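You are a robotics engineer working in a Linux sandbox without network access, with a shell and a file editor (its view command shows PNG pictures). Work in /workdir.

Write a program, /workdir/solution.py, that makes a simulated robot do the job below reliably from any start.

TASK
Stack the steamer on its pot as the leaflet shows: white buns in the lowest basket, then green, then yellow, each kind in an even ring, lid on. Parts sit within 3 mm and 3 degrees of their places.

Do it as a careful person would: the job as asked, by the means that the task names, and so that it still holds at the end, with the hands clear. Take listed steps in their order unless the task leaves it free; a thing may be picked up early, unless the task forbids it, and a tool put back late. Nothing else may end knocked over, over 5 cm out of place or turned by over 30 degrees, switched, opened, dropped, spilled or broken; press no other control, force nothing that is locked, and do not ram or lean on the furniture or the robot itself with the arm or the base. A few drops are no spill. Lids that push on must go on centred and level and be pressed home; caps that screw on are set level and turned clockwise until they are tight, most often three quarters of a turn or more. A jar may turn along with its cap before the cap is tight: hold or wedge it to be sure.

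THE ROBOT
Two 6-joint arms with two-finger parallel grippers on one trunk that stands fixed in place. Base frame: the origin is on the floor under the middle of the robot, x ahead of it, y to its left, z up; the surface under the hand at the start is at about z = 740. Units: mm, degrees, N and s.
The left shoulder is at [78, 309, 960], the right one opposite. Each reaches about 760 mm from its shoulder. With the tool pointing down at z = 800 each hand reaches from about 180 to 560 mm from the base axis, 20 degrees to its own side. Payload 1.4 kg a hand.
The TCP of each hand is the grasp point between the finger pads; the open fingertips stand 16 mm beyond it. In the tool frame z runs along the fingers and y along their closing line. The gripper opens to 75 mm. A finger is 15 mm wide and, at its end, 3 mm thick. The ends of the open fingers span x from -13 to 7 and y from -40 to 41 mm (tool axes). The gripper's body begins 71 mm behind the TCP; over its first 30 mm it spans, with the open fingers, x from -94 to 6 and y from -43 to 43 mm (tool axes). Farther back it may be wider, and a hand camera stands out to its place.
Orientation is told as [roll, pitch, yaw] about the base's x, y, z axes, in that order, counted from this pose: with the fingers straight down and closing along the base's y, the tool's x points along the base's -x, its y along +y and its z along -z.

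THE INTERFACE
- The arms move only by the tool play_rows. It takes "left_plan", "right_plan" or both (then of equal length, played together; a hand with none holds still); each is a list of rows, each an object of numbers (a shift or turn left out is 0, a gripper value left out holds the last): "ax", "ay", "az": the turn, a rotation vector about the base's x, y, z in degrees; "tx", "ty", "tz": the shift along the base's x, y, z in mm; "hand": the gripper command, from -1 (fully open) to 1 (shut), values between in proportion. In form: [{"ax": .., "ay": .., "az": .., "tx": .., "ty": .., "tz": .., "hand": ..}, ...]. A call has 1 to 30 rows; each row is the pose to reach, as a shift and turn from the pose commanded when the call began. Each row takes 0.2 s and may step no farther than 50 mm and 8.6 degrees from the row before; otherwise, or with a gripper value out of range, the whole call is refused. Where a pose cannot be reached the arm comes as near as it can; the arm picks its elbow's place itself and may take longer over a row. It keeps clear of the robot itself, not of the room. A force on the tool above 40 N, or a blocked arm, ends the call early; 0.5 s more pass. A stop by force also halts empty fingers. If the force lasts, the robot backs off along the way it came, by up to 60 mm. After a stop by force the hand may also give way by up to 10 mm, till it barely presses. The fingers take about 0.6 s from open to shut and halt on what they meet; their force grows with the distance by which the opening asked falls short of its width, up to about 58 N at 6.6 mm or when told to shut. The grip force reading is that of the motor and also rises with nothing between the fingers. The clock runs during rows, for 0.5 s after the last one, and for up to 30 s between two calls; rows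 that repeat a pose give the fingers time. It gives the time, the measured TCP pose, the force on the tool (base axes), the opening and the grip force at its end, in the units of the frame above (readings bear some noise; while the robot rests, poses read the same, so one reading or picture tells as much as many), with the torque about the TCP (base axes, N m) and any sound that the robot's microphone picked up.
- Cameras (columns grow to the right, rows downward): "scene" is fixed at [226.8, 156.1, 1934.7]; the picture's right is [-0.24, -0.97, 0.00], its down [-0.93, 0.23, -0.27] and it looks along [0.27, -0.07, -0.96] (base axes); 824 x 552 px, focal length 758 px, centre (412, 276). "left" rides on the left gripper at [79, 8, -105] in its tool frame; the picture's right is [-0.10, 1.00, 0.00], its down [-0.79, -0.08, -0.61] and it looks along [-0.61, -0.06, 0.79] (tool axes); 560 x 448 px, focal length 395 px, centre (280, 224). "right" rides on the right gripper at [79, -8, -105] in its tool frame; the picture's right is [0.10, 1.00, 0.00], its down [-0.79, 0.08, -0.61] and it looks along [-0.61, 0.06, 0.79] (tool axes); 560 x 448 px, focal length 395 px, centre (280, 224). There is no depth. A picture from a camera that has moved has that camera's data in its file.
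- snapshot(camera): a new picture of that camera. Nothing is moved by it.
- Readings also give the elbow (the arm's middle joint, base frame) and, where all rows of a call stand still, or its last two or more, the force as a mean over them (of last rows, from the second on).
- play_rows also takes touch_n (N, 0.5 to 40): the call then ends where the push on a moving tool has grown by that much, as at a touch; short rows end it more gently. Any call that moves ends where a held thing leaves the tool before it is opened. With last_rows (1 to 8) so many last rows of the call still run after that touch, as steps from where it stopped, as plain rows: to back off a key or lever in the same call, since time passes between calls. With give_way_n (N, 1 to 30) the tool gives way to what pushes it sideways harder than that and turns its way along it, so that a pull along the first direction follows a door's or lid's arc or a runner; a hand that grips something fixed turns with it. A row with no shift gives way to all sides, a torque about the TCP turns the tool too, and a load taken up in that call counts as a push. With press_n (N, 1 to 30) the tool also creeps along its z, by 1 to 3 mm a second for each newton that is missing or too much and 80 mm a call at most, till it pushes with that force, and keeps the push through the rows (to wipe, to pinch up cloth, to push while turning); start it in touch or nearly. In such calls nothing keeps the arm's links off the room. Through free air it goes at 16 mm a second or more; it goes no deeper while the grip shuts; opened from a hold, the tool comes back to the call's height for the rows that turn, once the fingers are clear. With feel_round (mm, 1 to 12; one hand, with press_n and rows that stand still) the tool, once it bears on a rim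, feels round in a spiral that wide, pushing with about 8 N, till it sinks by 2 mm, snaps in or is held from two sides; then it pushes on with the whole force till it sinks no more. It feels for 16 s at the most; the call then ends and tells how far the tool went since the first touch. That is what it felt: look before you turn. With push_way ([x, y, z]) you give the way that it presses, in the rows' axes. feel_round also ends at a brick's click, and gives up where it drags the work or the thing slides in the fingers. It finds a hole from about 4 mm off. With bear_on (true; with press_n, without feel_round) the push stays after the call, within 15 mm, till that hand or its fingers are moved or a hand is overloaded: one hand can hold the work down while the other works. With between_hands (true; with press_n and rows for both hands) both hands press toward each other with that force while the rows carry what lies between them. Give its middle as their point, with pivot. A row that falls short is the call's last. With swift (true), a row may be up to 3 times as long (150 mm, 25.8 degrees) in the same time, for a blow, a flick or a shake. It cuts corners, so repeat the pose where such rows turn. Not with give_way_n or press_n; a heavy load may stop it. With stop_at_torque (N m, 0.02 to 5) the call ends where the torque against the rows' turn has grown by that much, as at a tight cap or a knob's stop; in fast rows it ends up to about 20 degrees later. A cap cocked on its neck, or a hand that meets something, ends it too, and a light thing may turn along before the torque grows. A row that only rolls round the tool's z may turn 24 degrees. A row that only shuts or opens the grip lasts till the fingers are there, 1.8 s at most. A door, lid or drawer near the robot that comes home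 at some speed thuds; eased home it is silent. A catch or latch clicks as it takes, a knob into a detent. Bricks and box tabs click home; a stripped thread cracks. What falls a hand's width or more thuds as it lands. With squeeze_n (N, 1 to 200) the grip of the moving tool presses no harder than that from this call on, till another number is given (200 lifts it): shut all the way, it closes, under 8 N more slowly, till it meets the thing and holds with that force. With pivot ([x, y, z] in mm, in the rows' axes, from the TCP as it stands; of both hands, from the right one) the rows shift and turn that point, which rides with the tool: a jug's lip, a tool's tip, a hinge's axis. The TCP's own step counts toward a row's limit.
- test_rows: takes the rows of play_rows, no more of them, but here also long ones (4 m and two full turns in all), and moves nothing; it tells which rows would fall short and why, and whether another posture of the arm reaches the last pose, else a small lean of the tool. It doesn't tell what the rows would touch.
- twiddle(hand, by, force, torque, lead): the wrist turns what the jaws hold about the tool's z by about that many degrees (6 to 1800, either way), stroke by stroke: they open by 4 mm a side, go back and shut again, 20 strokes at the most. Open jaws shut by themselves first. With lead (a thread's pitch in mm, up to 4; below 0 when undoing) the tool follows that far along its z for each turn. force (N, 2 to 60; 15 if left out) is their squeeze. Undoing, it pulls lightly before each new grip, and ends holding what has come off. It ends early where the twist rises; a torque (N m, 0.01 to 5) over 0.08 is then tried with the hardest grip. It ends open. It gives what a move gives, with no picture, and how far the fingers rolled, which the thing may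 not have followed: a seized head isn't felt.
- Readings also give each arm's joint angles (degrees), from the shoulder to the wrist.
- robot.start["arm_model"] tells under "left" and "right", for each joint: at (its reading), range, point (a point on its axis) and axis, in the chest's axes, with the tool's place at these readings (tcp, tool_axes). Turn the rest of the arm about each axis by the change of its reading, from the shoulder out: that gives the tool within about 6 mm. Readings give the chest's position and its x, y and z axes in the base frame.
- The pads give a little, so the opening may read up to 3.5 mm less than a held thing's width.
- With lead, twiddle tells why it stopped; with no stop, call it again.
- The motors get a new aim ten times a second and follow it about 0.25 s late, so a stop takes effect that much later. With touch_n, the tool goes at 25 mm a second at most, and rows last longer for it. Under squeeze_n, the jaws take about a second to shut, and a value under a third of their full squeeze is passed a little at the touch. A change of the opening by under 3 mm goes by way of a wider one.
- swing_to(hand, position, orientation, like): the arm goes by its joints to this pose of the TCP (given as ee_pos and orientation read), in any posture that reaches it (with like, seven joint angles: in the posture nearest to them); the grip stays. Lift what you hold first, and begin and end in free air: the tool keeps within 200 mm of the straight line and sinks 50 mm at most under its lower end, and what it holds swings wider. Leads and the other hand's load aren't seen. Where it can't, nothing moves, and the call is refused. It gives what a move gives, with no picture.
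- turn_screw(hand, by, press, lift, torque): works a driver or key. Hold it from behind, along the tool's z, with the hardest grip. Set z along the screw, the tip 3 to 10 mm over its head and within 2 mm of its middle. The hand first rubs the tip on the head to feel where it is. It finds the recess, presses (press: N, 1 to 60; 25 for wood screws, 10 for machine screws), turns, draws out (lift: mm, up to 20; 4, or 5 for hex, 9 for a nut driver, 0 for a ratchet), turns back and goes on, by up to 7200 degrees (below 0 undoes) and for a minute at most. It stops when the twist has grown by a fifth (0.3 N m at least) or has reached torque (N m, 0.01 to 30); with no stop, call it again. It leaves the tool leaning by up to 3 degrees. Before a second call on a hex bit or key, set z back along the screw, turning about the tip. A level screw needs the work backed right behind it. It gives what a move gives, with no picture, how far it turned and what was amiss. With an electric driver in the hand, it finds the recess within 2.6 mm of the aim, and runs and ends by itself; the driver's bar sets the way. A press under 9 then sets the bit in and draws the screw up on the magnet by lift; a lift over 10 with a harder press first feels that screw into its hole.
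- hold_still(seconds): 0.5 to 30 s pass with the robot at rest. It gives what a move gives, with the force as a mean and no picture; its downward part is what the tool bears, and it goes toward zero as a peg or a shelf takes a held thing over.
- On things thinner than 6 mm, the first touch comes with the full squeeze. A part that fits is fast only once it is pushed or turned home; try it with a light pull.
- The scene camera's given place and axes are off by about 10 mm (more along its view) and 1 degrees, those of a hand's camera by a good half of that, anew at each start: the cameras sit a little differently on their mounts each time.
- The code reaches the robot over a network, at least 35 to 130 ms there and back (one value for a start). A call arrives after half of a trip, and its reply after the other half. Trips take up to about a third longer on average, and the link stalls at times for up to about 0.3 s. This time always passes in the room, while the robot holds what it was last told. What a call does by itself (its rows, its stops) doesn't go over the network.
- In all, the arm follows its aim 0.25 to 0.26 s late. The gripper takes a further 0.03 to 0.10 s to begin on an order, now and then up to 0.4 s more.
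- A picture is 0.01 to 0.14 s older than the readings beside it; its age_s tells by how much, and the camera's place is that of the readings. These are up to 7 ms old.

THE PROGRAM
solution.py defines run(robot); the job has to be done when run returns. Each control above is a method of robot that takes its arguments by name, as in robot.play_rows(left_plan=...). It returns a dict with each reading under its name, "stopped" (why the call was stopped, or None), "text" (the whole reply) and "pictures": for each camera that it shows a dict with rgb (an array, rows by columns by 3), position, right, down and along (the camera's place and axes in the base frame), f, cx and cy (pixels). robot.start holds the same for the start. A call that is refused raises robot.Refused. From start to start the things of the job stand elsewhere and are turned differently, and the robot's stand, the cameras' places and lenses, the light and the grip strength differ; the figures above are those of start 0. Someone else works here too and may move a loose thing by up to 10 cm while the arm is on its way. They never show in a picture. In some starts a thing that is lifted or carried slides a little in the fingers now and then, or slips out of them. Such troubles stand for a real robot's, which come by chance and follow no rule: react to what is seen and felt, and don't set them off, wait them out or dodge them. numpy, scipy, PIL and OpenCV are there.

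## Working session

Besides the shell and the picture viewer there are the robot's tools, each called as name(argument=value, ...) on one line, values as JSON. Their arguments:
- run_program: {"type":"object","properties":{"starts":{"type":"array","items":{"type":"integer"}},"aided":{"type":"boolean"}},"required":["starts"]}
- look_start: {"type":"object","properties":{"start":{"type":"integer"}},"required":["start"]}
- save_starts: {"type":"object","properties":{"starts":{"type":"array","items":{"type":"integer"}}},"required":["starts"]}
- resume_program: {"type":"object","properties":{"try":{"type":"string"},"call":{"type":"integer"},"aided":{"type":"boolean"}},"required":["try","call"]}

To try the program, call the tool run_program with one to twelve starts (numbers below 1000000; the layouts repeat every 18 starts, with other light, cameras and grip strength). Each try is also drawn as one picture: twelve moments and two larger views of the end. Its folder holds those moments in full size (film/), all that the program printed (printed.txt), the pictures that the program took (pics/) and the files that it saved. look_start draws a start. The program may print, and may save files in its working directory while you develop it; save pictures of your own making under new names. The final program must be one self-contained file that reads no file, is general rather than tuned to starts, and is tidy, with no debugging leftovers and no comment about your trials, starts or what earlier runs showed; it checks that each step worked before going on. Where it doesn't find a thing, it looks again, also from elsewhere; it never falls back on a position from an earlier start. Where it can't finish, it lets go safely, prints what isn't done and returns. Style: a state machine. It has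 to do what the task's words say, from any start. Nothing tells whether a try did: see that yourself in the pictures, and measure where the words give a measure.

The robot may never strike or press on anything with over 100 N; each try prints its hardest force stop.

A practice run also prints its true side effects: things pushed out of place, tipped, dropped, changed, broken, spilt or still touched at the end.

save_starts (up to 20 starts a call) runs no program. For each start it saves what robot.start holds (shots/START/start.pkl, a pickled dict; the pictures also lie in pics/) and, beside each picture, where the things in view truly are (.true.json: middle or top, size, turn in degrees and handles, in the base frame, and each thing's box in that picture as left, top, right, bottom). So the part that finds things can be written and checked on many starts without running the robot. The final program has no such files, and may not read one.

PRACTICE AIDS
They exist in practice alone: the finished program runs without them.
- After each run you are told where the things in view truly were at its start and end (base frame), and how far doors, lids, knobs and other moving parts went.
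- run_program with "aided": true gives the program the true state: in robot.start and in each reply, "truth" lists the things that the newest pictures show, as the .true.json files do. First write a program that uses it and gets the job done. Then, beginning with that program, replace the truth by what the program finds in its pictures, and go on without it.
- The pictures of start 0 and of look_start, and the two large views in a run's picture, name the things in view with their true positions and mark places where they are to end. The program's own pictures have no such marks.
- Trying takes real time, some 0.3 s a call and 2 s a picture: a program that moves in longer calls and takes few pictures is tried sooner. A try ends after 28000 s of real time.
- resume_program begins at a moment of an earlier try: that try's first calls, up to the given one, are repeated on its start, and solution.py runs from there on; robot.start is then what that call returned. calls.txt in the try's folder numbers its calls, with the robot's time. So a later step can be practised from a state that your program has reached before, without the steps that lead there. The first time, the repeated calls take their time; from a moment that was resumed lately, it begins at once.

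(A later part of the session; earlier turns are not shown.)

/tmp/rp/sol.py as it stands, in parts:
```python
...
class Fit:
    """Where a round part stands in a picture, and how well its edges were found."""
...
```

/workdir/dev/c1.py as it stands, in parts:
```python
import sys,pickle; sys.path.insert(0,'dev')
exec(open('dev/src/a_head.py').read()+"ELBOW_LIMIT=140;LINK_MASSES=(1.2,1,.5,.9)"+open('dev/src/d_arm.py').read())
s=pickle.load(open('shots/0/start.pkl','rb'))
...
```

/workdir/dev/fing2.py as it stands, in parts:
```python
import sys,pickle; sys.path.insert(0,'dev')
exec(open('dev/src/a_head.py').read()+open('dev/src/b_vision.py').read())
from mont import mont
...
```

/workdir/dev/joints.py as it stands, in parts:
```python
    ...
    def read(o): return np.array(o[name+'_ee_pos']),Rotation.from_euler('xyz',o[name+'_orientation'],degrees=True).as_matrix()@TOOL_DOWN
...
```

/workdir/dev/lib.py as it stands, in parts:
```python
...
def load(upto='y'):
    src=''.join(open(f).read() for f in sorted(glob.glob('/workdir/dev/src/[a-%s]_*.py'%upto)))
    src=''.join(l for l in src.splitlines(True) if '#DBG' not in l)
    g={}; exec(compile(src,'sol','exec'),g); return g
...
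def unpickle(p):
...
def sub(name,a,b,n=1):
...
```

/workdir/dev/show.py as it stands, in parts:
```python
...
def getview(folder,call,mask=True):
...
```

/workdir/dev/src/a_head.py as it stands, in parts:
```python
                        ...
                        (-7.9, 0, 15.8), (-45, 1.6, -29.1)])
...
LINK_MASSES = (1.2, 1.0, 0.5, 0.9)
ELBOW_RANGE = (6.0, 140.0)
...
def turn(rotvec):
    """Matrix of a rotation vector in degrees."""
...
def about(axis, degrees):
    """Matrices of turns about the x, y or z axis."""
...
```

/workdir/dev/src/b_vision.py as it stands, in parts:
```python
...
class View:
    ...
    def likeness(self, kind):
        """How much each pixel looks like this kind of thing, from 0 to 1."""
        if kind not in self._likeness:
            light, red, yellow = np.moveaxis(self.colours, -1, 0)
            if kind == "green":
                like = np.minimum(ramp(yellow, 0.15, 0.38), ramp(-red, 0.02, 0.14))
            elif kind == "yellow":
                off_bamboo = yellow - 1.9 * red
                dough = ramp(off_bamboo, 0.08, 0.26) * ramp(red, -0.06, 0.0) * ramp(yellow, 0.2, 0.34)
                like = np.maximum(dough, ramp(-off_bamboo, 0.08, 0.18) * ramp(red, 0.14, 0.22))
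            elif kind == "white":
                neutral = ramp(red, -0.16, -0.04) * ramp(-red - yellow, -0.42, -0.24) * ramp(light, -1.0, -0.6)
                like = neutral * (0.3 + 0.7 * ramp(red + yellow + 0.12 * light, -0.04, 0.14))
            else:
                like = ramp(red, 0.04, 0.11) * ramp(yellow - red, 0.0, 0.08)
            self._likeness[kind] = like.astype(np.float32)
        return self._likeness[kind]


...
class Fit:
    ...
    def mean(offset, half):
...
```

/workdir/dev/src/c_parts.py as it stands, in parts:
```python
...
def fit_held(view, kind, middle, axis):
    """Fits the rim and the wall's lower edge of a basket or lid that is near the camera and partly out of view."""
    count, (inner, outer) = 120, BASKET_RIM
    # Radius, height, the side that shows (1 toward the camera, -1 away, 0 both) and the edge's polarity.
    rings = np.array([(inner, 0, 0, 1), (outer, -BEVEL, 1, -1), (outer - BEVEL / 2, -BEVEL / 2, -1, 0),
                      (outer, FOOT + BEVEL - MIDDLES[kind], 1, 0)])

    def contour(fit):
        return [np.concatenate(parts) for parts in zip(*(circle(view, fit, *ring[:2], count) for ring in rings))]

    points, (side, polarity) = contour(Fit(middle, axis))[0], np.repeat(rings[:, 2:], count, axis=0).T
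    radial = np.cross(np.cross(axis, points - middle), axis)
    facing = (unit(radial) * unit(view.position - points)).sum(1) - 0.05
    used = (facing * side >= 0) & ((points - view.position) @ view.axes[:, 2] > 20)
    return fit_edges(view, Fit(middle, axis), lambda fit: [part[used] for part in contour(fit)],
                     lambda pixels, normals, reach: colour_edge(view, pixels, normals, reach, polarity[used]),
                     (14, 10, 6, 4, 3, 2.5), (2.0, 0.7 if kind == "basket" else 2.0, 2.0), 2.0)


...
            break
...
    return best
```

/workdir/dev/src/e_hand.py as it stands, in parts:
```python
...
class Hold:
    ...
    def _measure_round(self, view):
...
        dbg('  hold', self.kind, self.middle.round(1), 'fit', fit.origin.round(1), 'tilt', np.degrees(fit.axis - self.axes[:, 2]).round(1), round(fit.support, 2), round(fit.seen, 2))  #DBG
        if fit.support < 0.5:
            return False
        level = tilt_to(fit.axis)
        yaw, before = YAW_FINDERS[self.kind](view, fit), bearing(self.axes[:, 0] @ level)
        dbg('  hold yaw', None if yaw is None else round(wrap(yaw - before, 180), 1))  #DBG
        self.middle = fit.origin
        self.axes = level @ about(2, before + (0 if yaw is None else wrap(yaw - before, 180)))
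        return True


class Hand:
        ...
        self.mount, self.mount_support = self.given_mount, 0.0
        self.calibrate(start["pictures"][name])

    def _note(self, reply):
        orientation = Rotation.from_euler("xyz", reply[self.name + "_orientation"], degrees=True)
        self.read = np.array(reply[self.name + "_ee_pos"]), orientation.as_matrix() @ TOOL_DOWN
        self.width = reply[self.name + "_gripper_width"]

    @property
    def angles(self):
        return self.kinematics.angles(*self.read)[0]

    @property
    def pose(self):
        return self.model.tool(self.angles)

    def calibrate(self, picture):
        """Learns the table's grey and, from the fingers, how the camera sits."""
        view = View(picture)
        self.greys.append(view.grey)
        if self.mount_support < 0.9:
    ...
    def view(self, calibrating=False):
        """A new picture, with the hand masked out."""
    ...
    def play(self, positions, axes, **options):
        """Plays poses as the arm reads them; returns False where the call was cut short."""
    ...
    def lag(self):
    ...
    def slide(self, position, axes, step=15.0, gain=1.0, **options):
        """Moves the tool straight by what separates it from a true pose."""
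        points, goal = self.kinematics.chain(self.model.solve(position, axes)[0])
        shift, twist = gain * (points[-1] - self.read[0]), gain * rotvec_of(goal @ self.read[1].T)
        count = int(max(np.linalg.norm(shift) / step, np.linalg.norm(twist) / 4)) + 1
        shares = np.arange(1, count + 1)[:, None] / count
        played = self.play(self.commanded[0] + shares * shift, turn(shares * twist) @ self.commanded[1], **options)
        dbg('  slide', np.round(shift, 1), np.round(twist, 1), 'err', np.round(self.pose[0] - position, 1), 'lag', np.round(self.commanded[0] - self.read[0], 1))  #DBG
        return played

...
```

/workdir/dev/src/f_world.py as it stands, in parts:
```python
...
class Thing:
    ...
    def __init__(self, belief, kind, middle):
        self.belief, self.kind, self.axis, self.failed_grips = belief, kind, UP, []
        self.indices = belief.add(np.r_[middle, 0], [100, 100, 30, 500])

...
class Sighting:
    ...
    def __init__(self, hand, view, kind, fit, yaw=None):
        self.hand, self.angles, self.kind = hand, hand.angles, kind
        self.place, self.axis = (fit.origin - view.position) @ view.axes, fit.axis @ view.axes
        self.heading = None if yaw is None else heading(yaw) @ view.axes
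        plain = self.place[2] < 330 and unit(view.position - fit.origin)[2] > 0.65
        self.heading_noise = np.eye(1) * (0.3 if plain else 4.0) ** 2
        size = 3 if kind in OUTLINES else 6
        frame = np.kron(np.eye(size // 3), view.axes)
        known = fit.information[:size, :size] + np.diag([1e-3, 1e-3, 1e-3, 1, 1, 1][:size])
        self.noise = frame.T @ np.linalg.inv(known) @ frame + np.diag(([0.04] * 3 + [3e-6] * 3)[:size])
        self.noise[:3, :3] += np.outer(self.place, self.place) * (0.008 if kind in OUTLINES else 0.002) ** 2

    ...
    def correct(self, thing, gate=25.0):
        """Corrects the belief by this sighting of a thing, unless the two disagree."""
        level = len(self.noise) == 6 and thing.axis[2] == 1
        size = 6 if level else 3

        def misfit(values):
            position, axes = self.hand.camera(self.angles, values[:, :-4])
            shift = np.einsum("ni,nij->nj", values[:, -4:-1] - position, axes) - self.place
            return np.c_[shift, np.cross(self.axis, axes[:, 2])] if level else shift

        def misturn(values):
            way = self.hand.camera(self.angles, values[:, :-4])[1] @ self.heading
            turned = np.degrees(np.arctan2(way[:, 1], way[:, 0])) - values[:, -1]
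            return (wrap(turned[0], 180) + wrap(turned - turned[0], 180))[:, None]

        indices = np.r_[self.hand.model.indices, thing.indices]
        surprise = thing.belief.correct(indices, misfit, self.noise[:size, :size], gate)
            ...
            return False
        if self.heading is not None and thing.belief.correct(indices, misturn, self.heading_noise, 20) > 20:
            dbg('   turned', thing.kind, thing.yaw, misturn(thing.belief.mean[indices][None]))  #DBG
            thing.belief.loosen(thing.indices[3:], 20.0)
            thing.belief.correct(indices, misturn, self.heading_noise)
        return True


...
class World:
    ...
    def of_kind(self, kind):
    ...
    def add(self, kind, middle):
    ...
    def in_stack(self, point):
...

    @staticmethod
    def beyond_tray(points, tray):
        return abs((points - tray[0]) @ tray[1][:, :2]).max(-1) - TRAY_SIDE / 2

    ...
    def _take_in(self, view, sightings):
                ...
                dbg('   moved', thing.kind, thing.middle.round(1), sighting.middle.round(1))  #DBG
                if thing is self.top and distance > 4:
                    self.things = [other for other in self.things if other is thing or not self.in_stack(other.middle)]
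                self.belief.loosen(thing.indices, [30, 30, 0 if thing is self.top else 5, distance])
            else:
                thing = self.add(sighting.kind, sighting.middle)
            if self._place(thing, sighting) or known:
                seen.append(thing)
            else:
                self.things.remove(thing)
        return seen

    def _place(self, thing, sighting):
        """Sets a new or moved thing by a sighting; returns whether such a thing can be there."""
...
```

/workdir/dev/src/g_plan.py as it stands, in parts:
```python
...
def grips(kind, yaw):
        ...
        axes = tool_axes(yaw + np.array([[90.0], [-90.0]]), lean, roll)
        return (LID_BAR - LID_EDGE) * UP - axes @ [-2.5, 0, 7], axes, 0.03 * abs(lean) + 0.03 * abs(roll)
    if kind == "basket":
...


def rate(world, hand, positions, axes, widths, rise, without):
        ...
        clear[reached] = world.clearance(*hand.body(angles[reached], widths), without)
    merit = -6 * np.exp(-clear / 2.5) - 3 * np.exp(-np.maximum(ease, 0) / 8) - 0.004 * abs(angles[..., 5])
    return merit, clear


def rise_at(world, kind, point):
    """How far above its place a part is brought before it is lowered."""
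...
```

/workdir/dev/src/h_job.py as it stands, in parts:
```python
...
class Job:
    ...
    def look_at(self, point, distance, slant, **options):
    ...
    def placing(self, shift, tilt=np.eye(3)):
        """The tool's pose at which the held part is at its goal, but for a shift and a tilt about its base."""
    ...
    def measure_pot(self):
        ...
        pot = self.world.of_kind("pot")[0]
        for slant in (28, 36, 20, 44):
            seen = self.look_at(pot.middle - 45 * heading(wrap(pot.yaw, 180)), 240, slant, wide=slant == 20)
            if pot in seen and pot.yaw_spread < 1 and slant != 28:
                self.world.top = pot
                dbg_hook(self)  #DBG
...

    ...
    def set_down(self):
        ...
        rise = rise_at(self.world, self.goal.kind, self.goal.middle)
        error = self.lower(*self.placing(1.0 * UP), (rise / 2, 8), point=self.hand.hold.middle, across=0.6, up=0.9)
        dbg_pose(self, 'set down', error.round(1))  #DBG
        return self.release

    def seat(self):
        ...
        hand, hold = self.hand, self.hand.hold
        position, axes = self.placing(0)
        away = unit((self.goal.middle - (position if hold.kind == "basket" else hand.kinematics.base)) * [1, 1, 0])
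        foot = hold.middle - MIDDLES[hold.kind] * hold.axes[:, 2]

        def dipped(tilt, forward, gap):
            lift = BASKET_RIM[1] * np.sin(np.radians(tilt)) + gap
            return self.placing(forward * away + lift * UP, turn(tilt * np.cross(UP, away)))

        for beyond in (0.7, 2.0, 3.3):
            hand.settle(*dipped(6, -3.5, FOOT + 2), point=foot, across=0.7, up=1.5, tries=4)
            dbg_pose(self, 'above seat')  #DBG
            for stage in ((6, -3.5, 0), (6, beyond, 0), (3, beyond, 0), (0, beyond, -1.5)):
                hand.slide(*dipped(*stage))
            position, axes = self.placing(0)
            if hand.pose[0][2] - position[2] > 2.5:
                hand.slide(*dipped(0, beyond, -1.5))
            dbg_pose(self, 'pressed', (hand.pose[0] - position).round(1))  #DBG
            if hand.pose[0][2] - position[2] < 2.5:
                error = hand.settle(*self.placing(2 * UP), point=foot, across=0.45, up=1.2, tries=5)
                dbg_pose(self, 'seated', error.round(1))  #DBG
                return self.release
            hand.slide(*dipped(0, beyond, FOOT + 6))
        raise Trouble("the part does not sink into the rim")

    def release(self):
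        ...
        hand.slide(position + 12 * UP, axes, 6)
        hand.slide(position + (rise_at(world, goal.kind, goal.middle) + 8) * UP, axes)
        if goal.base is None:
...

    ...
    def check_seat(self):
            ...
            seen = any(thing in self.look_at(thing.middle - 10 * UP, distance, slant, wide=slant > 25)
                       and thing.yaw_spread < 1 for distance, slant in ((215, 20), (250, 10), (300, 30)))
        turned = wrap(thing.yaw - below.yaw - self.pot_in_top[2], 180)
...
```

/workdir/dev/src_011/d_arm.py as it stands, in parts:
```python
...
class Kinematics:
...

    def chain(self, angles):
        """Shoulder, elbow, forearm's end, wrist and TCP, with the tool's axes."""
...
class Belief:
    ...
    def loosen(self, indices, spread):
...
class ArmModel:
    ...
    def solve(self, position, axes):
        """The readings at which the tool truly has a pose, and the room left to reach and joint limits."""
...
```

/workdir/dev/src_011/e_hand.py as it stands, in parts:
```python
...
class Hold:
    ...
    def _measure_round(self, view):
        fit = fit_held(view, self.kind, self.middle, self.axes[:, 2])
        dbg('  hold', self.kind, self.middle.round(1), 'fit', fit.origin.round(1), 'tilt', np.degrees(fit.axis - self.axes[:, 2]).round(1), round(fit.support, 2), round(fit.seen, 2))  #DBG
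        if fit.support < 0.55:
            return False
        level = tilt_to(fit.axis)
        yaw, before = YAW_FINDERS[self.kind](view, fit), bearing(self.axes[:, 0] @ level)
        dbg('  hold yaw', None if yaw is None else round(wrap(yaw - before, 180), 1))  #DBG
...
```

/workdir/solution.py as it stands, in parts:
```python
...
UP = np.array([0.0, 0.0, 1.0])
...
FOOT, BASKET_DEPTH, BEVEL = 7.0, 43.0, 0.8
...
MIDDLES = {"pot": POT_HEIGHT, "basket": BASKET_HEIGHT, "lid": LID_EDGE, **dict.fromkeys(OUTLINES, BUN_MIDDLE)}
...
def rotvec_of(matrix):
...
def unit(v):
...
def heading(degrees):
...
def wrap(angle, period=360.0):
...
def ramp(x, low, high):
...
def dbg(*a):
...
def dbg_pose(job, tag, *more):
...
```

```bash
cd /workdir; cat > /tmp/e.py <<'EOF'
import sys; sys.path.insert(0,'/workdir/dev')
from lib import sub
sub('c_parts.py','''                     (14, 10, 6, 4, 3, 2.5), (2.0, 0.7 if kind == "basket" else 2.0, 2.0), 2.0)
''','''                     (14, 10, 6, 4, 3, 2.5), (2.0, 0.7 if kind == "basket" else 2.0, 2.0), 2.0)


def find_held(view, kind, middle, axis):
    """The best fit of a held basket or lid, in the tool's frame, where it may have slid or swung in the pads."""
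    first = Fit(middle, axis)
    best, chance = fit_held(view, kind, middle, axis), np.random.default_rng(0)
    for attempt in range(240):
        if best.support > np.interp(attempt, (0, 30, 60, 240), (0.9, 0.88, 0.78, 0.7)):
            break
        base, size = [(best, 1.0), (best, 3.0), (first, 3.0 + attempt / 40)][attempt % 3]
        swung = turn(chance.normal(size=3) * size * [1.3 if kind == "lid" else 0.2, 1, 0])
        start = PADS + swung @ (base.origin - PADS) + chance.normal(size=3) * size * [0.9, 0, 0.9]
        best = max(best, fit_held(view, kind, start, swung @ base.axis), key=lambda fit: fit.support)
    return best
''')
sub('a_head.py','LINK_MASSES =','PADS = np.array([-2.0, 0.0, 7.0])\nLINK_MASSES =')
sub('e_hand.py','''        fit = fit_held(view, self.kind, self.middle, self.axes[:, 2])
        if fit.support < 0.6:
            fit = max([fit] + [fit_held(view, self.kind, self.middle + [x, 0, z], about(1, swung) @ self.axes[:, 2])
                               for x in (-6, 0, 6) for z in (-4, 2, 8) for swung in (-7, 0, 7)],
                      key=lambda other: other.support)
''','''        fit = find_held(view, self.kind, self.middle, self.axes[:, 2])
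''')
EOF
python3 /tmp/e.py; cat > dev/t13.py <<'EOF'
import sys; sys.path.insert(0,'/workdir/dev')
from show import *
import time
np.set_printoptions(precision=1,suppress=True,linewidth=200)
rng=np.random.default_rng(1); kind=sys.argv[1]; step=int(sys.argv[2]); n=0
for F in sys.argv[3:]:
  F='runs/'+F
  for V in unpickle(F+'/views.pkl'):
    H=V['hold']
    if H and H['kind']==kind:
        n+=1
        if n%step: continue
        v,V=getview(F,V['call']); v.position,v.axes=V['mount']
        ax=H['axes'][:,2]; m=H['middle'].copy()
        if kind=='lid' and m[1]==0: m[1]=-(22*ax)[1]
        t=time.time(); f=find_held(v,kind,m,ax); t=time.time()-t
        out=[]
        for k in range(3):
            s=turn(rng.normal(size=3)*5*[1 if kind=='lid' else .1,1,0]); t1=time.time()
            g=find_held(v,kind,PADS+s@(f.origin-PADS)+rng.normal(size=3)*[4,0,4],s@f.axis)
            out.append('%.2f d%.1f a%.1f t%.0f'%(g.support,np.linalg.norm(g.origin-f.origin),np.degrees(np.linalg.norm(g.axis-f.axis)),time.time()-t1))
        print(F[5:],V['call'],f.origin,np.degrees(f.axis-ax),round(f.support,2),round(t,1),'|',' | '.join(out),flush=True)
EOF
(python3 dev/t13.py lid 1 012_start7 011_start6 > /tmp/a.txt &  python3 dev/t13.py basket 3 012_start7 011_start6 011_start4 011_start11 > /tmp/b.txt; wait); cat /tmp/a.txt /tmp/b.txt
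```

```text
012_start7 619 [-2.7 12.3 21.7] [-0.2  0.  -0. ] 0.92 0.1 | 0.92 d0.0 a0.1 t0 | 0.92 d0.0 a0.0 t0 | 0.94 d0.1 a0.1 t0
012_start7 621 [-2.2 10.8 22.7] [-1.5  3.9 -2.5] 0.96 0.1 | 0.96 d0.0 a0.0 t0 | 0.96 d0.0 a0.1 t1 | 0.94 d0.0 a0.1 t0
012_start7 623 [-2.1 10.8 22.8] [-1.4  1.7 -1. ] 0.93 0.2 | 0.92 d0.0 a0.0 t0 | 0.92 d0.0 a0.1 t0 | 0.94 d0.1 a0.1 t0
012_start7 651 [ -5.5 -10.5  25. ] [-0.7 -0.6 -0.4] 0.91 0.4 | 0.91 d0.0 a0.0 t0 | 0.92 d0.0 a0.1 t0 | 0.92 d0.1 a0.1 t0
012_start7 653 [ -5.5 -10.4  24.9] [-2.1 -0.5 -0.3] 0.91 0.0 | 0.93 d0.0 a0.1 t0 | 0.92 d0.1 a0.0 t0 | 0.92 d0.0 a0.1 t0
012_start7 655 [ -5.5 -10.4  24.9] [-0.1 -0.  -0. ] 0.92 0.0 | 0.93 d0.0 a0.0 t0 | 0.91 d0.1 a0.1 t0 | 0.93 d0.0 a0.0 t0
012_start7 687 [-6.1 -8.2 25.5] [ 2. -6. -3.] 0.95 0.1 | 0.96 d0.0 a0.1 t0 | 0.95 d0.0 a0.1 t0 | 0.96 d0.0 a0.1 t0
012_start7 707 [ -4.3 -10.6  23.6] [0.1 0.1 0. ] 0.95 0.0 | 0.95 d0.1 a0.0 t0 | 0.96 d0.0 a0.1 t0 | 0.93 d0.0 a0.1 t0
012_start7 709 [ -4.3 -10.6  23.5] [ 0.  -0.1 -0.1] 0.94 0.1 | 0.95 d0.1 a0.1 t0 | 0.93 d0.1 a0.1 t0 | 0.91 d0.1 a0.1 t0
012_start7 711 [ -4.3 -10.6  23.5] [-0.1  0.   0. ] 0.92 0.1 | 0.90 d0.1 a0.1 t0 | 0.91 d0.1 a0.1 t0 | 0.92 d0.1 a0.1 t1
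011_start6 697 [-1.1 12.3 26.3] [ 0.6 -0.1  0. ] 0.88 0.9 | 0.88 d0.0 a0.0 t1 | 0.88 d0.0 a0.0 t1 | 0.88 d0.0 a0.0 t1
011_start6 699 [-1.1 12.3 26.4] [ 0.7 -0.1  0. ] 0.88 1.0 | 0.87 d0.0 a0.0 t1 | 0.88 d0.0 a0.0 t1 | 0.88 d0.0 a0.0 t1
011_start6 701 [-1.2 12.3 26.5] [ 0.7 -0.1 -0. ] 0.89 0.7 | 0.88 d0.0 a0.0 t1 | 0.88 d0.0 a0.0 t1 | 0.88 d0.0 a0.0 t1
011_start6 703 [-1.1 12.3 26.5] [ 0.7 -0.1 -0. ] 0.87 1.0 | 0.87 d0.0 a0.0 t1 | 0.87 d0.0 a0.0 t1 | 0.87 d0.0 a0.0 t1
011_start6 706 [-1.1 12.3 26.4] [ 0.6 -0.  -0.1] 0.9 0.0 | 0.90 d0.0 a0.0 t0 | 0.90 d0.0 a0.0 t0 | 0.90 d0.0 a0.0 t0
011_start6 730 [-1.9  9.  27.8] [-0.1  0.1 -0. ] 0.91 0.0 | 0.92 d0.0 a0.0 t1 | 0.91 d0.0 a0.0 t0 | 0.92 d0.1 a0.1 t0
011_start6 732 [-1.9  9.  27.7] [-0.2  0.1 -0.1] 0.89 0.8 | 0.89 d0.0 a0.0 t1 | 0.89 d0.0 a0.0 t1 | 0.89 d0.0 a0.0 t1
011_start6 734 [-2.   8.9 27.9] [-0.   0.2 -0.1] 0.9 0.1 | 0.90 d0.0 a0.0 t0 | 0.90 d0.0 a0.0 t0 | 0.90 d0.0 a0.1 t0
011_start6 736 [-1.9  8.9 28. ] [-0.   0.2 -0.1] 0.9 0.0 | 0.90 d0.0 a0.0 t0 | 0.90 d0.0 a0.0 t0 | 0.90 d0.0 a0.0 t0
011_start6 739 [-1.9  8.9 27.8] [-0.2  0.4 -0.2] 0.91 0.0 | 0.92 d0.0 a0.0 t0 | 0.91 d0.0 a0.1 t1 | 0.90 d0.0 a0.0 t0
011_start6 763 [-0.9  9.  27.2] [ 0.1  0.2 -0.1] 0.9 0.0 | 0.90 d0.0 a0.0 t0 | 0.90 d0.0 a0.0 t0 | 0.90 d0.0 a0.0 t0
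011_start6 765 [-0.9  8.9 27.2] [ 0.1  0.4 -0.2] 0.88 1.1 | 0.88 d0.1 a0.1 t1 | 0.88 d0.0 a0.0 t1 | 0.88 d0.1 a0.1 t1
011_start6 767 [-0.9  8.8 27.3] [ 0.2  0.5 -0.2] 0.9 0.2 | 0.90 d0.0 a0.0 t0 | 0.90 d0.0 a0.0 t0 | 0.91 d0.0 a0.0 t0
011_start6 769 [-0.9  8.8 27.4] [ 0.2  0.6 -0.3] 0.9 0.2 | 0.89 d0.0 a0.0 t0 | 0.90 d0.0 a0.0 t0 | 0.90 d0.0 a0.1 t0
012_start7 41 [-9.6 66.2 -8.3] [-0.1 -0.   0. ] 0.99 0.0 | 0.63 d13.2 a1.4 t8 | 0.99 d0.0 a0.1 t0 | 1.00 d0.3 a0.1 t0
012_start7 78 [-10.5 -66.   -8.8] [ 0.5  0.1 -0.2] 0.9 0.6 | 0.90 d0.0 a0.0 t0 | 0.93 d0.3 a0.2 t2 | 0.91 d0.2 a0.1 t2
012_start7 251 [ -7.3 -66.3  -4.3] [ 0.1 -0.2 -0. ] 0.9 0.3 | 0.90 d0.1 a0.0 t0 | 0.90 d0.1 a0.1 t0 | 0.89 d0.2 a0.1 t1
012_start7 493 [ -9.4 -66.2  -9.3] [ 0.2  0.3 -0.1] 0.88 0.9 | 0.87 d0.4 a0.2 t1 | 0.87 d0.4 a0.1 t1 | 0.88 d0.1 a0.1 t1
011_start6 69 [ -9.6 -66.4  -8.4] [-0.7 -0.4  0.2] 0.84 1.6 | 0.78 d1.8 a0.9 t2 | 0.84 d0.2 a0.1 t2 | 0.77 d1.5 a0.9 t3
011_start6 101 [ -9.3 -66.4  -7.8] [ 0.   0.2 -0. ] 0.84 1.8 | 0.83 d0.1 a0.1 t6 | 0.84 d0.0 a0.0 t2 | 0.86 d0.2 a0.1 t1
011_start6 276 [ -9.9 -66.1  -7.8] [-0.1  0.2  0. ] 0.85 1.3 | 0.85 d0.0 a0.0 t1 | 0.85 d0.0 a0.0 t1 | 0.85 d0.0 a0.0 t1
011_start6 309 [ -8.4 -66.5  -6.7] [ 0.   0.1 -0. ] 0.86 1.1 | 0.84 d0.3 a0.1 t1 | 0.84 d0.1 a0.0 t1 | 0.84 d0.4 a0.1 t2
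011_start6 341 [ -9.3 -66.5  -8.4] [ 0.1  0.1 -0. ] 0.87 1.4 | 0.87 d0.2 a0.1 t1 | 0.85 d0.2 a0.1 t2 | 0.87 d0.1 a0.0 t2
011_start6 376 [-9.1 66.  -9.2] [ 0.1 -1.4 -0. ] 0.84 1.5 | 0.83 d0.0 a0.0 t2 | 0.83 d0.0 a0.0 t2 | 0.69 d14.1 a1.3 t8
011_start6 566 [-9.8 65.9 -9.1] [-0.9 -0.8  0.4] 0.81 2.0 | 0.81 d0.2 a0.1 t2 | 0.81 d0.2 a0.1 t2 | 0.80 d0.4 a0.1 t2
011_start4 89 [ -7.9 -66.3  -8. ] [-0.3  0.7  0.1] 0.89 0.6 | 0.88 d0.1 a0.1 t1 | 0.91 d0.1 a0.0 t0 | 0.90 d0.5 a0.2 t0
011_start11 39 [ -8.6 -66.2  -7.5] [-0.   0.3  0. ] 0.95 0.0 | 0.94 d0.2 a0.1 t0 | 0.94 d0.2 a0.1 t0 | 0.92 d0.9 a0.3 t0
011_start11 178 [ -8.3 -66.3  -6.1] [-0.2 -0.   0.1] 0.91 0.0 | 0.91 d0.7 a0.2 t0 | 0.90 d0.1 a0.0 t0 | 0.90 d0.2 a0.0 t0
011_start11 334 [-9.9 66.2 -5.5] [-0.5  0.   0.2] 0.94 0.0 | 0.94 d0.2 a0.1 t0 | 0.92 d1.3 a0.4 t0 | 0.93 d0.2 a0.1 t0
011_start11 365 [ -8.7 -66.2  -5.8] [-0.4 -0.1  0.1] 0.94 0.1 | 0.95 d0.2 a0.0 t1 | 0.94 d0.8 a0.3 t0 | 0.94 d0.7 a0.3 t0
011_start11 397 [ -8.6 -66.2  -6. ] [-0.2  0.1  0.1] 0.94 0.0 | 0.93 d0.1 a0.1 t0 | 0.94 d0.5 a0.2 t0 | 0.94 d0.1 a0.0 t0
011_start11 426 [ -8.8 -66.1  -6.3] [ 0.2  0.6 -0. ] 0.94 0.1 | 0.95 d0.1 a0.0 t0 | 0.96 d0.1 a0.1 t0 | 0.62 d9.9 a9.9 t8
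011_start11 452 [ -9.2 -66.1  -8.5] [ 1.3  1.3 -0.5] 0.92 0.5 | 0.91 d0.0 a0.0 t0 | 0.91 d0.2 a0.0 t0 | 0.92 d0.2 a0.1 t1
011_start11 484 [ -8.8 -66.2  -6.8] [-0.5 -0.4  0.2] 0.91 0.0 | 0.92 d0.6 a0.2 t0 | 0.57 d20.0 a6.5 t8 | 0.91 d0.1 a0.0 t0
011_start11 513 [ -8.7 -66.2  -6.1] [-0.2  0.   0.1] 0.93 0.0 | 0.95 d0.1 a0.0 t0 | 0.94 d0.6 a0.2 t0 | 0.55 d12.9 a8.6 t8
011_start11 543 [ -8.7 -66.1  -5.8] [ 0.5  1.4 -0.2] 0.97 0.3 | 0.97 d0.0 a0.0 t0 | 0.94 d1.0 a0.3 t0 | 0.95 d0.7 a0.2 t1
011_start11 571 [ -8.7 -66.2  -6.2] [-0.5 -0.4  0.2] 0.9 0.0 | 0.92 d1.0 a0.4 t0 | 0.90 d0.1 a0.0 t1 | 0.92 d0.6 a0.2 t0
```

```bash
cd /workdir; grep -E "pressed|CHECK (basket|lid)|seated" runs/012_start7/debug.txt | sed -E 's/\(.held.*//' | cut -c1-200; python3 - <<'EOF'
import json,glob
for s in range(18):
    T=json.load(open(glob.glob(f'/workdir/shots/{s}/pics/*scene*.true.json')[0]))
    T=T if isinstance(T,list) else T.get('things',T)
    print(s,[(t['centre'],t['yaw']) for t in T if t['name']=='steamer pot'])
EOF
```

```text
[48 75 16]   pressed [534.6 117.5 852.1] (-10 20 -1) w 4.4 33.4 F [0.1, 0.9, 1.9] lag [ 0.4  0.8 -3.5] [0.5 1.2 0. ] 
[53 79 16]   seated [534.1 116.7 852.7] (-10 20 -1) w 4.4 33.4 F [-0.7, 0.6, -0.4] lag [-0.  -1.3  2.7] [ 0.   0.3 -1.4] 
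[59 87 16] CHECK basket True [1.2 1.5 0.7] from pot [1.2 1.5] -0.0 [0. 0. 1.]
[86 115 18]   pressed [551.9 245.9 853.4] (-6 20 2) w 5.3 34.2 F [6.2, -0.9, 2.6] lag [-1.2 -2.5 -3.4] [ 1.  -0.5 -0.1] 
[88 117 18]   seated [550.9 246.2 854.4] (-7 20 2) w 5.3 33.5 F [-2.8, 0.1, -1.2] lag [-1.2 -1.7 -0.5] [ 0.3 -0.3 -1. ] 
[94 125 19] CHECK basket True [-0.   0.2  1.2] from pot [-0.   0.2] -0.1 [0. 0. 1.]
[257 365 37]   pressed [531.  241.1 903.6] (14 19 0) w 4.1 33.3 F [9.8, -2.6, 2.8] lag [ 2.   0.3 -4. ] [ 0.5 -0.8  0.6] 
[261 368 37]   seated [530.5 242.1 904.6] (13 19 1) w 4.1 33.3 F [-2.9, -0.6, -1.9] lag [1.3 0.1 0.6] [-0.3  0.2 -0.6] 
[267 377 38] CHECK basket True [ 0.1 -0.4  0.6] from pot [ 0.1 -0.4] -0.3 [0. 0. 1.]
[501 732 76]   pressed [547.  244.2 947.6] (-1 20 2) w 6.3 38.1 F [12.3, -2.7, 2.5] lag [-1.2  0.1 -2.8] [ 0.7 -1.1  0.4] 
[506 736 76]   seated [545.3 245.4 949.5] (-1 20 2) w 6.3 37.9 F [-1.7, 0.3, -0.8] lag [ 1.5  1.2 -0.1] [-0.8  0.2  0.2] 
[512 744 77] CHECK basket True [-1.2 -0.4  0.1] from pot [-1.2 -0.4] -0.1 [0. 0. 1.]
[631 923 95]   pressed [ 552.   175.6 1004.1] (94 0 -32) w 7.3 39.1 F [7.0, -1.8, 3.1] lag [-1.3  1.8 -1.5] [2.7 0.2 2.4] 
[634 926 95]   seated [ 549.4  175.7 1004. ] (93 0 -31) w 7.2 38.9 F [-1.5, 0.3, -0.7] lag [-1.8  2.  -2.2] [-0.2  0.2  0.3] 
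[640 932 96] CHECK lid True [ 3.9 -0.2  4.5] from pot [ 3.4 -0.3] -1.4 [-0.102  0.03   0.994]
[663 962 99]   pressed [ 550.   183.5 1002.9] (-87 1 30) w 7.4 39.4 F [2.6, -0.9, 5.0] lag [ 1.   2.4 -8.8] [ 1.7 -1.1  2.6] 
[673 969 99]   pressed [ 552.6  184.3 1004. ] (-87 1 31) w 7.6 38.7 F [0.8, 0.4, 3.2] lag [ -6.8   3.9 -16. ] [ 4.3 -0.3  3.7] 
[683 978 99]   pressed [ 552.6  182.9 1003.5] (-87 1 31) w 7.5 38.9 F [-1.5, 1.3, 1.7] lag [ -4.2   3.2 -16.3] [ 4.4 -1.7  3.2] 
[716 1022 108]   pressed [ 549.8  182.1 1001.2] (-88 -1 31) w 7.4 45.2 F [9.3, -4.0, 4.9] lag [ 1.5  1.4 -3.2] [ 1.1 -0.7  1.9] 
[721 1026 108]   seated [ 549.3  182.9 1000.4] (-88 -1 30) w 7.4 45.4 F [4.0, -2.1, 1.3] lag [0.7 0.2 1.5] [ 0.6 -0.  -0.9] 
[727 1032 109] CHECK lid True [-0.5 -0.8 -0. ] from pot [-0.9 -0.8] -0.1 [0. 0. 1.]
0 [([513.0, 140.0, 777.0], -90.0)]
1 [([384.0, 192.0, 777.0], 90.0)]
2 [([474.0, 233.0, 777.0], -92.0)]
3 [([463.0, 90.0, 777.0], -90.0)]
4 [([430.0, 28.0, 777.0], -90.0)]
5 [([483.0, 32.0, 777.0], -91.0)]
6 [([513.0, 240.0, 777.0], -90.0)]
7 [([553.0, 183.0, 777.0], -88.0)]
8 [([398.0, 232.0, 777.0], -89.0)]
9 [([463.0, 140.0, 777.0], -90.0)]
10 [([513.0, 190.0, 777.0], -90.0)]
11 [([463.0, 190.0, 777.0], -90.0)]
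12 [([513.0, 90.0, 777.0], -90.0)]
13 [([463.0, 240.0, 777.0], -90.0)]
14 [([487.0, 82.0, 777.0], -89.0)]
15 [([513.0, 190.0, 777.0], -90.0)]
16 [([513.0, 90.0, 777.0], -90.0)]
17 [([463.0, 240.0, 777.0], -90.0)]
```

```bash
cd /workdir; cat > /tmp/e.py <<'EOF'
import sys; sys.path.insert(0,'/workdir/dev')
from lib import sub
# held fits
sub('c_parts.py','''range(240):
        if best.support > np.interp(attempt, (0, 30, 60, 240), (0.9, 0.88, 0.78, 0.7)):''','''range(360):
        if best.support > np.interp(attempt, (0, 30, 60, 240), (0.9, 0.88, 0.8, 0.72)):''')
sub('c_parts.py','3.0 + attempt / 40','3.0 + attempt / 60')
sub('e_hand.py','''        if fit.support < 0.5:
            return False
        level''','''        if fit.support < 0.66:
            return False
        level''')
sub('g_plan.py','axes @ [-2.5, 0, 7]','axes @ PADS')
# plain headings
sub('f_world.py','''        self.belief, self.kind, self.axis, self.failed_grips = belief, kind, UP, []
''','''        self.belief, self.kind, self.axis = belief, kind, UP
        self.failed_grips, self.plain_headings = [], 0
''')
sub('f_world.py','''    @property
    def yaw_spread(self):
        return np.sqrt(self.belief.cov[self.indices[3], self.indices[3]])

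''','')
sub('f_world.py','''        plain = self.place[2] < 330 and unit(view.position - fit.origin)[2] > 0.65
        self.heading_noise = np.eye(1) * (0.3 if plain else 4.0) ** 2
''','''        self.plain = self.place[2] < 330 and unit(view.position - fit.origin)[2] > 0.65
''')
sub('f_world.py','''        if self.heading is not None and thing.belief.correct(indices, misturn, self.heading_noise, 20) > 20:
            dbg('   turned', thing.kind, thing.yaw, misturn(thing.belief.mean[indices][None]))  #DBG
            thing.belief.loosen(thing.indices[3:], 20.0)
            thing.belief.correct(indices, misturn, self.heading_noise)
''','''        if self.heading is not None:
            noise = np.eye(1) * (0.3 if self.plain else 4.0) ** 2
            thing.plain_headings += self.plain
            if thing.belief.correct(indices, misturn, noise, 20) > 20:
                dbg('   turned', thing.kind, thing.yaw, misturn(thing.belief.mean[indices][None]))  #DBG
                thing.belief.loosen(thing.indices[3:], 20.0)
                thing.belief.correct(indices, misturn, noise)
''')
sub('h_job.py','''        for slant in (28, 36, 20, 44):
            seen = self.look_at(pot.middle - 45 * heading(wrap(pot.yaw, 180)), 240, slant, wide=slant == 20)
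            if pot in seen and pot.yaw_spread < 1 and slant != 28:
''','''        pot.plain_headings = 0
        for slant, enough in ((28, 2), (36, 2), (20, 2), (44, 1)):
            self.look_at(pot.middle - 45 * heading(wrap(pot.yaw, 180)), 240, slant, wide=slant == 20)
            if pot.plain_headings >= enough:
''')
sub('h_job.py','and thing.yaw_spread < 1 for','and thing.plain_headings for')
# duplicates, slight surprises
sub('f_world.py','''                if thing is self.top and distance > 4:
                    self.things = [other for other in self.things if other is thing or not self.in_stack(other.middle)]
                self.belief.loosen(thing.indices, [30, 30, 0 if thing is self.top else 5, distance])
            else:
                thing = self.add(sighting.kind, sighting.middle)
            if self._place(thing, sighting) or known:
                seen.append(thing)
            else:
                self.things.remove(thing)
        return seen
''','''                self._doubt(thing, sighting.hand, distance)
            else:
                thing = self.add(sighting.kind, sighting.middle)
            placed = self._place(thing, sighting)
            if known or (placed and all(other is thing or np.linalg.norm(other.middle - thing.middle) > 20
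                                        for other in self.of_kind(thing.kind))):
                seen.append(thing)
            else:
                self.things.remove(thing)
        return seen

    def _doubt(self, thing, hand, distance):
        """Opens the belief to a thing that shows that far from its place; a slight miss may be the arm's."""
        if thing is not self.top:
            self.belief.loosen(thing.indices, [30, 30, 5, distance])
        elif distance < 6:
            self.belief.loosen(thing.indices, [1.5, 1.5, 0, 0.5])
            hand.model.doubt()
        else:
            self.things = [other for other in self.things if other is thing or not self.in_stack(other.middle)]
            self.belief.loosen(thing.indices, [30, 30, 0, distance])
            hand.model.doubt()
''')
sub('d_arm.py','''    @staticmethod
    def _frames''','''    def doubt(self):
        self.belief.loosen(self.indices[6:12], 3 * self.WANDER)

    @staticmethod
    def _frames''')
# reach
sub('d_arm.py','''    def chain(self, angles):''','''    def reaches(self, positions, axes):
        angles = self.angles(positions, axes)[0]
        return ((angles > self.limits[:, 0] - 1.5) & (angles < self.limits[:, 1] + 1.5)).all(-1)

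    def chain(self, angles):''')
sub('e_hand.py','''        """Moves the tool straight by what separates it from a true pose."""
        points, goal = self.kinematics.chain(self.model.solve(position, axes)[0])
        shift, twist = gain * (points[-1] - self.read[0]), gain * rotvec_of(goal @ self.read[1].T)
        count = int(max(np.linalg.norm(shift) / step, np.linalg.norm(twist) / 4)) + 1
        shares = np.arange(1, count + 1)[:, None] / count
        played = self.play(self.commanded[0] + shares * shift, turn(shares * twist) @ self.commanded[1], **options)
''','''        """Moves the tool straight by what separates it from a true pose, as far as the arm reaches."""
        points, goal = self.kinematics.chain(self.model.solve(position, axes)[0])
        shift, twist = gain * (points[-1] - self.read[0]), gain * rotvec_of(goal @ self.read[1].T)

        def poses(shares):
            return self.commanded[0] + shares[:, None] * shift, turn(shares[:, None] * twist) @ self.commanded[1]

        shares = np.linspace(0, 1, 41)
        share = shares[self.kinematics.reaches(*poses(shares))].max(initial=0)
        if share < 1: dbg('  SHORT', share)  #DBG
        count = int(share * max(np.linalg.norm(shift) / step, np.linalg.norm(twist) / 4)) + 1
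        played = share > 0 and self.play(*poses(share * np.arange(1, count + 1) / count), **options)
''')
sub('h_job.py','(rise_at(world, goal.kind, goal.middle) + 8) * UP','rise_at(world, goal.kind, goal.middle) * UP')
sub('g_plan.py','- 3 * np.exp(-np.maximum(ease, 0) / 8)','- 4 * np.exp(-np.maximum(ease, 0) / 8)')
# settle and seat
sub('h_job.py','point=self.hand.hold.middle, across=0.6, up=0.9)','point=self.hand.hold.middle,\n                           across=0.6, up=0.9, tries=10)')
sub('h_job.py','''        away = unit((self.goal.middle - (position if hold.kind == "basket" else hand.kinematics.base)) * [1, 1, 0])
''','''        # Moves across the arm's reach keep their height best.
        away = unit((self.goal.middle - position) * [1, 1, 0] if hold.kind == "basket"
                    else np.cross(self.goal.middle - hand.kinematics.base, UP))
''')
sub('h_job.py','''            for stage in ((6, -3.5, 0), (6, beyond, 0), (3, beyond, 0), (0, beyond, -1.5)):
                hand.slide(*dipped(*stage))
            position, axes = self.placing(0)
            if hand.pose[0][2] - position[2] > 2.5:
                hand.slide(*dipped(0, beyond, -1.5))
            dbg_pose(self, 'pressed', (hand.pose[0] - position).round(1))  #DBG
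            if hand.pose[0][2] - position[2] < 2.5:
''','''            for stage in ((6, -3.5, 0), (6, beyond, 0), (3, beyond, 0)):
                hand.slide(*dipped(*stage))
            for _ in range(3):
                hand.slide(*dipped(0, beyond, -1.5))
                high = hand.pose[0][2] - position[2]
                if high < 1.5 or hand.lag() > 7:
                    break
            dbg_pose(self, 'pressed', (hand.pose[0] - position).round(1))  #DBG
            if high < 2.5:
''')
sub('h_job.py','''            hand.slide(*dipped(0, beyond, FOOT + 6))
''','''            hand.slide(*dipped(0, 0, FOOT + 10))
            self.view()
''')
sub('h_job.py','''        position, axes = self.placing(0)
        # Moves''','''        position = self.placing(0)[0]
        # Moves''')
sub('h_job.py','''        foot = hold.middle - MIDDLES[hold.kind] * hold.axes[:, 2]

        def dipped''','''
        def dipped''')
sub('h_job.py','''        for beyond in (0.7, 2.0, 3.3):
''','''        for beyond in (0.7, 2.0, 3.3):
            position, foot = self.placing(0)[0], hold.middle - MIDDLES[hold.kind] * hold.axes[:, 2]
''')
sub('h_job.py','''        position = self.placing(0)[0]
        # Moves across the arm's reach keep their height best.
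        away = unit((self.goal.middle - position) * [1, 1, 0] if''','''        # Moves across the arm's reach keep their height best.
        away = unit((self.goal.middle - self.placing(0)[0]) * [1, 1, 0] if''')
sub('b_vision.py','''            elif kind == "white":
                neutral''','''            else:
                neutral''')
sub('b_vision.py','''            else:
                like = ramp(red, 0.04, 0.11) * ramp(yellow - red, 0.0, 0.08)
''','')
EOF
python3 /tmp/e.py; python3 dev/build.py; grep -n "def seat" -A36 solution.py; cat dev/replay.py
```

```text
2087 lines
1880:    def seat(self):
1881-        """Dips one side of a part's foot into the rim below, moves it home and levels it."""
1882-        hand, hold = self.hand, self.hand.hold
1883-        # Moves across the arm's reach keep their height best.
1884-        away = unit((self.goal.middle - self.placing(0)[0]) * [1, 1, 0] if hold.kind == "basket"
1885-                    else np.cross(self.goal.middle - hand.kinematics.base, UP))
1886-
1887-        def dipped(tilt, forward, gap):
1888-            lift = BASKET_RIM[1] * np.sin(np.radians(tilt)) + gap
1889-            return self.placing(forward * away + lift * UP, turn(tilt * np.cross(UP, away)))
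1890-
1891-        for beyond in (0.7, 2.0, 3.3):
1892-            position, foot = self.placing(0)[0], hold.middle - MIDDLES[hold.kind] * hold.axes[:, 2]
1893-            hand.settle(*dipped(6, -3.5, FOOT + 2), point=foot, across=0.7, up=1.5, tries=4)
1894-            dbg_pose(self, 'above seat')  #DBG
1895-            for stage in ((6, -3.5, 0), (6, beyond, 0), (3, beyond, 0)):
1896-                hand.slide(*dipped(*stage))
1897-            for _ in range(3):
1898-                hand.slide(*dipped(0, beyond, -1.5))
1899-                high = hand.pose[0][2] - position[2]
1900-                if high < 1.5 or hand.lag() > 7:
1901-                    break
1902-            dbg_pose(self, 'pressed', (hand.pose[0] - position).round(1))  #DBG
1903-            if high < 2.5:
1904-                error = hand.settle(*self.placing(2 * UP), point=foot, across=0.45, up=1.2, tries=5)
1905-                dbg_pose(self, 'seated', error.round(1))  #DBG
1906-                return self.release
1907-            hand.slide(*dipped(0, 0, FOOT + 10))
1908-            self.view()
1909-        raise Trouble("the part does not sink into the rim")
1910-
1911-    def release(self):
1912-        """Opens the fingers a little and draws them up."""
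1913-        hand, world, goal, hold = self.hand, self.world, self.goal, self.hand.hold
1914-        position, axes = hand.pose
1915-        hand.grip(OPEN_TO_LEAVE[goal.kind])
1916-        dbg_pose(self, 'released')  #DBG
"""python3 dev/replay.py run_folder [max calls] : runs the current sources against a recorded try; log in /tmp/rp/debug.txt"""
import sys,os,glob
sys.path.insert(0,'/workdir/dev')
from lib import *
class End(Exception): pass
class Fake:
    class Refused(Exception): pass
    def __init__(s,folder,limit):
        s.calls=unpickle(folder+'/calls.pkl'); s.k=0; s.limit=limit
        files=sorted((f for f in glob.glob(folder+'/pics/*.png') if not os.path.basename(f).startswith('000')),key=lambda f:int(os.path.basename(f).split('_')[0]))
        s.files={}; it=iter(files)
        for i,(n,k,o) in enumerate(s.calls):
            if n=='snapshot': s.files[i]=next(it,None)
        s.start=s.calls[0][2]
        for c in s.start['pictures']: s.start['pictures'][c]['rgb']=np.array(Image.open(folder+'/pics/000_%s.png'%c).convert('RGB'))
    def __getattr__(s,n):
        def call(**k):
            j=s.k+1
            if j>=len(s.calls) or j>s.limit: raise End
            if n=='snapshot':
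                while j<len(s.calls) and s.calls[j][0]!='snapshot': j+=1
                if j>=len(s.calls): raise End
            elif s.calls[j][0]=='snapshot':
                while s.calls[j][0]=='snapshot' or j>s.k: j-=1
                return s.calls[j][2]
            s.k=j; o=s.calls[j][2]
            if n=='snapshot':
                for c in o['pictures']: o['pictures'][c]['rgb']=np.array(Image.open(s.files[j]).convert('RGB'))
            return o
        return call
def replay(folder,limit=10**9,extra='',own=False):
    folder=os.path.abspath(folder); os.makedirs('/tmp/rp',exist_ok=True); r=Fake(folder,limit); os.chdir('/tmp/rp')
    src=open(folder+'/solution.py').read() if own else ''.join(open(f).read() for f in sorted(glob.glob('/workdir/dev/src/[a-z]_*.py')))
    src+=extra; open('/tmp/rp/sol.py','w').write(src)
    g={}; exec(compile(src,'/tmp/rp/sol.py','exec'),g)
    job=g['Job'](g['dbg_robot'](r))
    try: job.run()
    except End: pass
    os.chdir('/workdir')
    return g,job,r
if __name__=='__main__':
    replay(sys.argv[1],int(sys.argv[2]) if len(sys.argv)>2 else 10**9); print(open('/tmp/rp/debug.txt').read())
```

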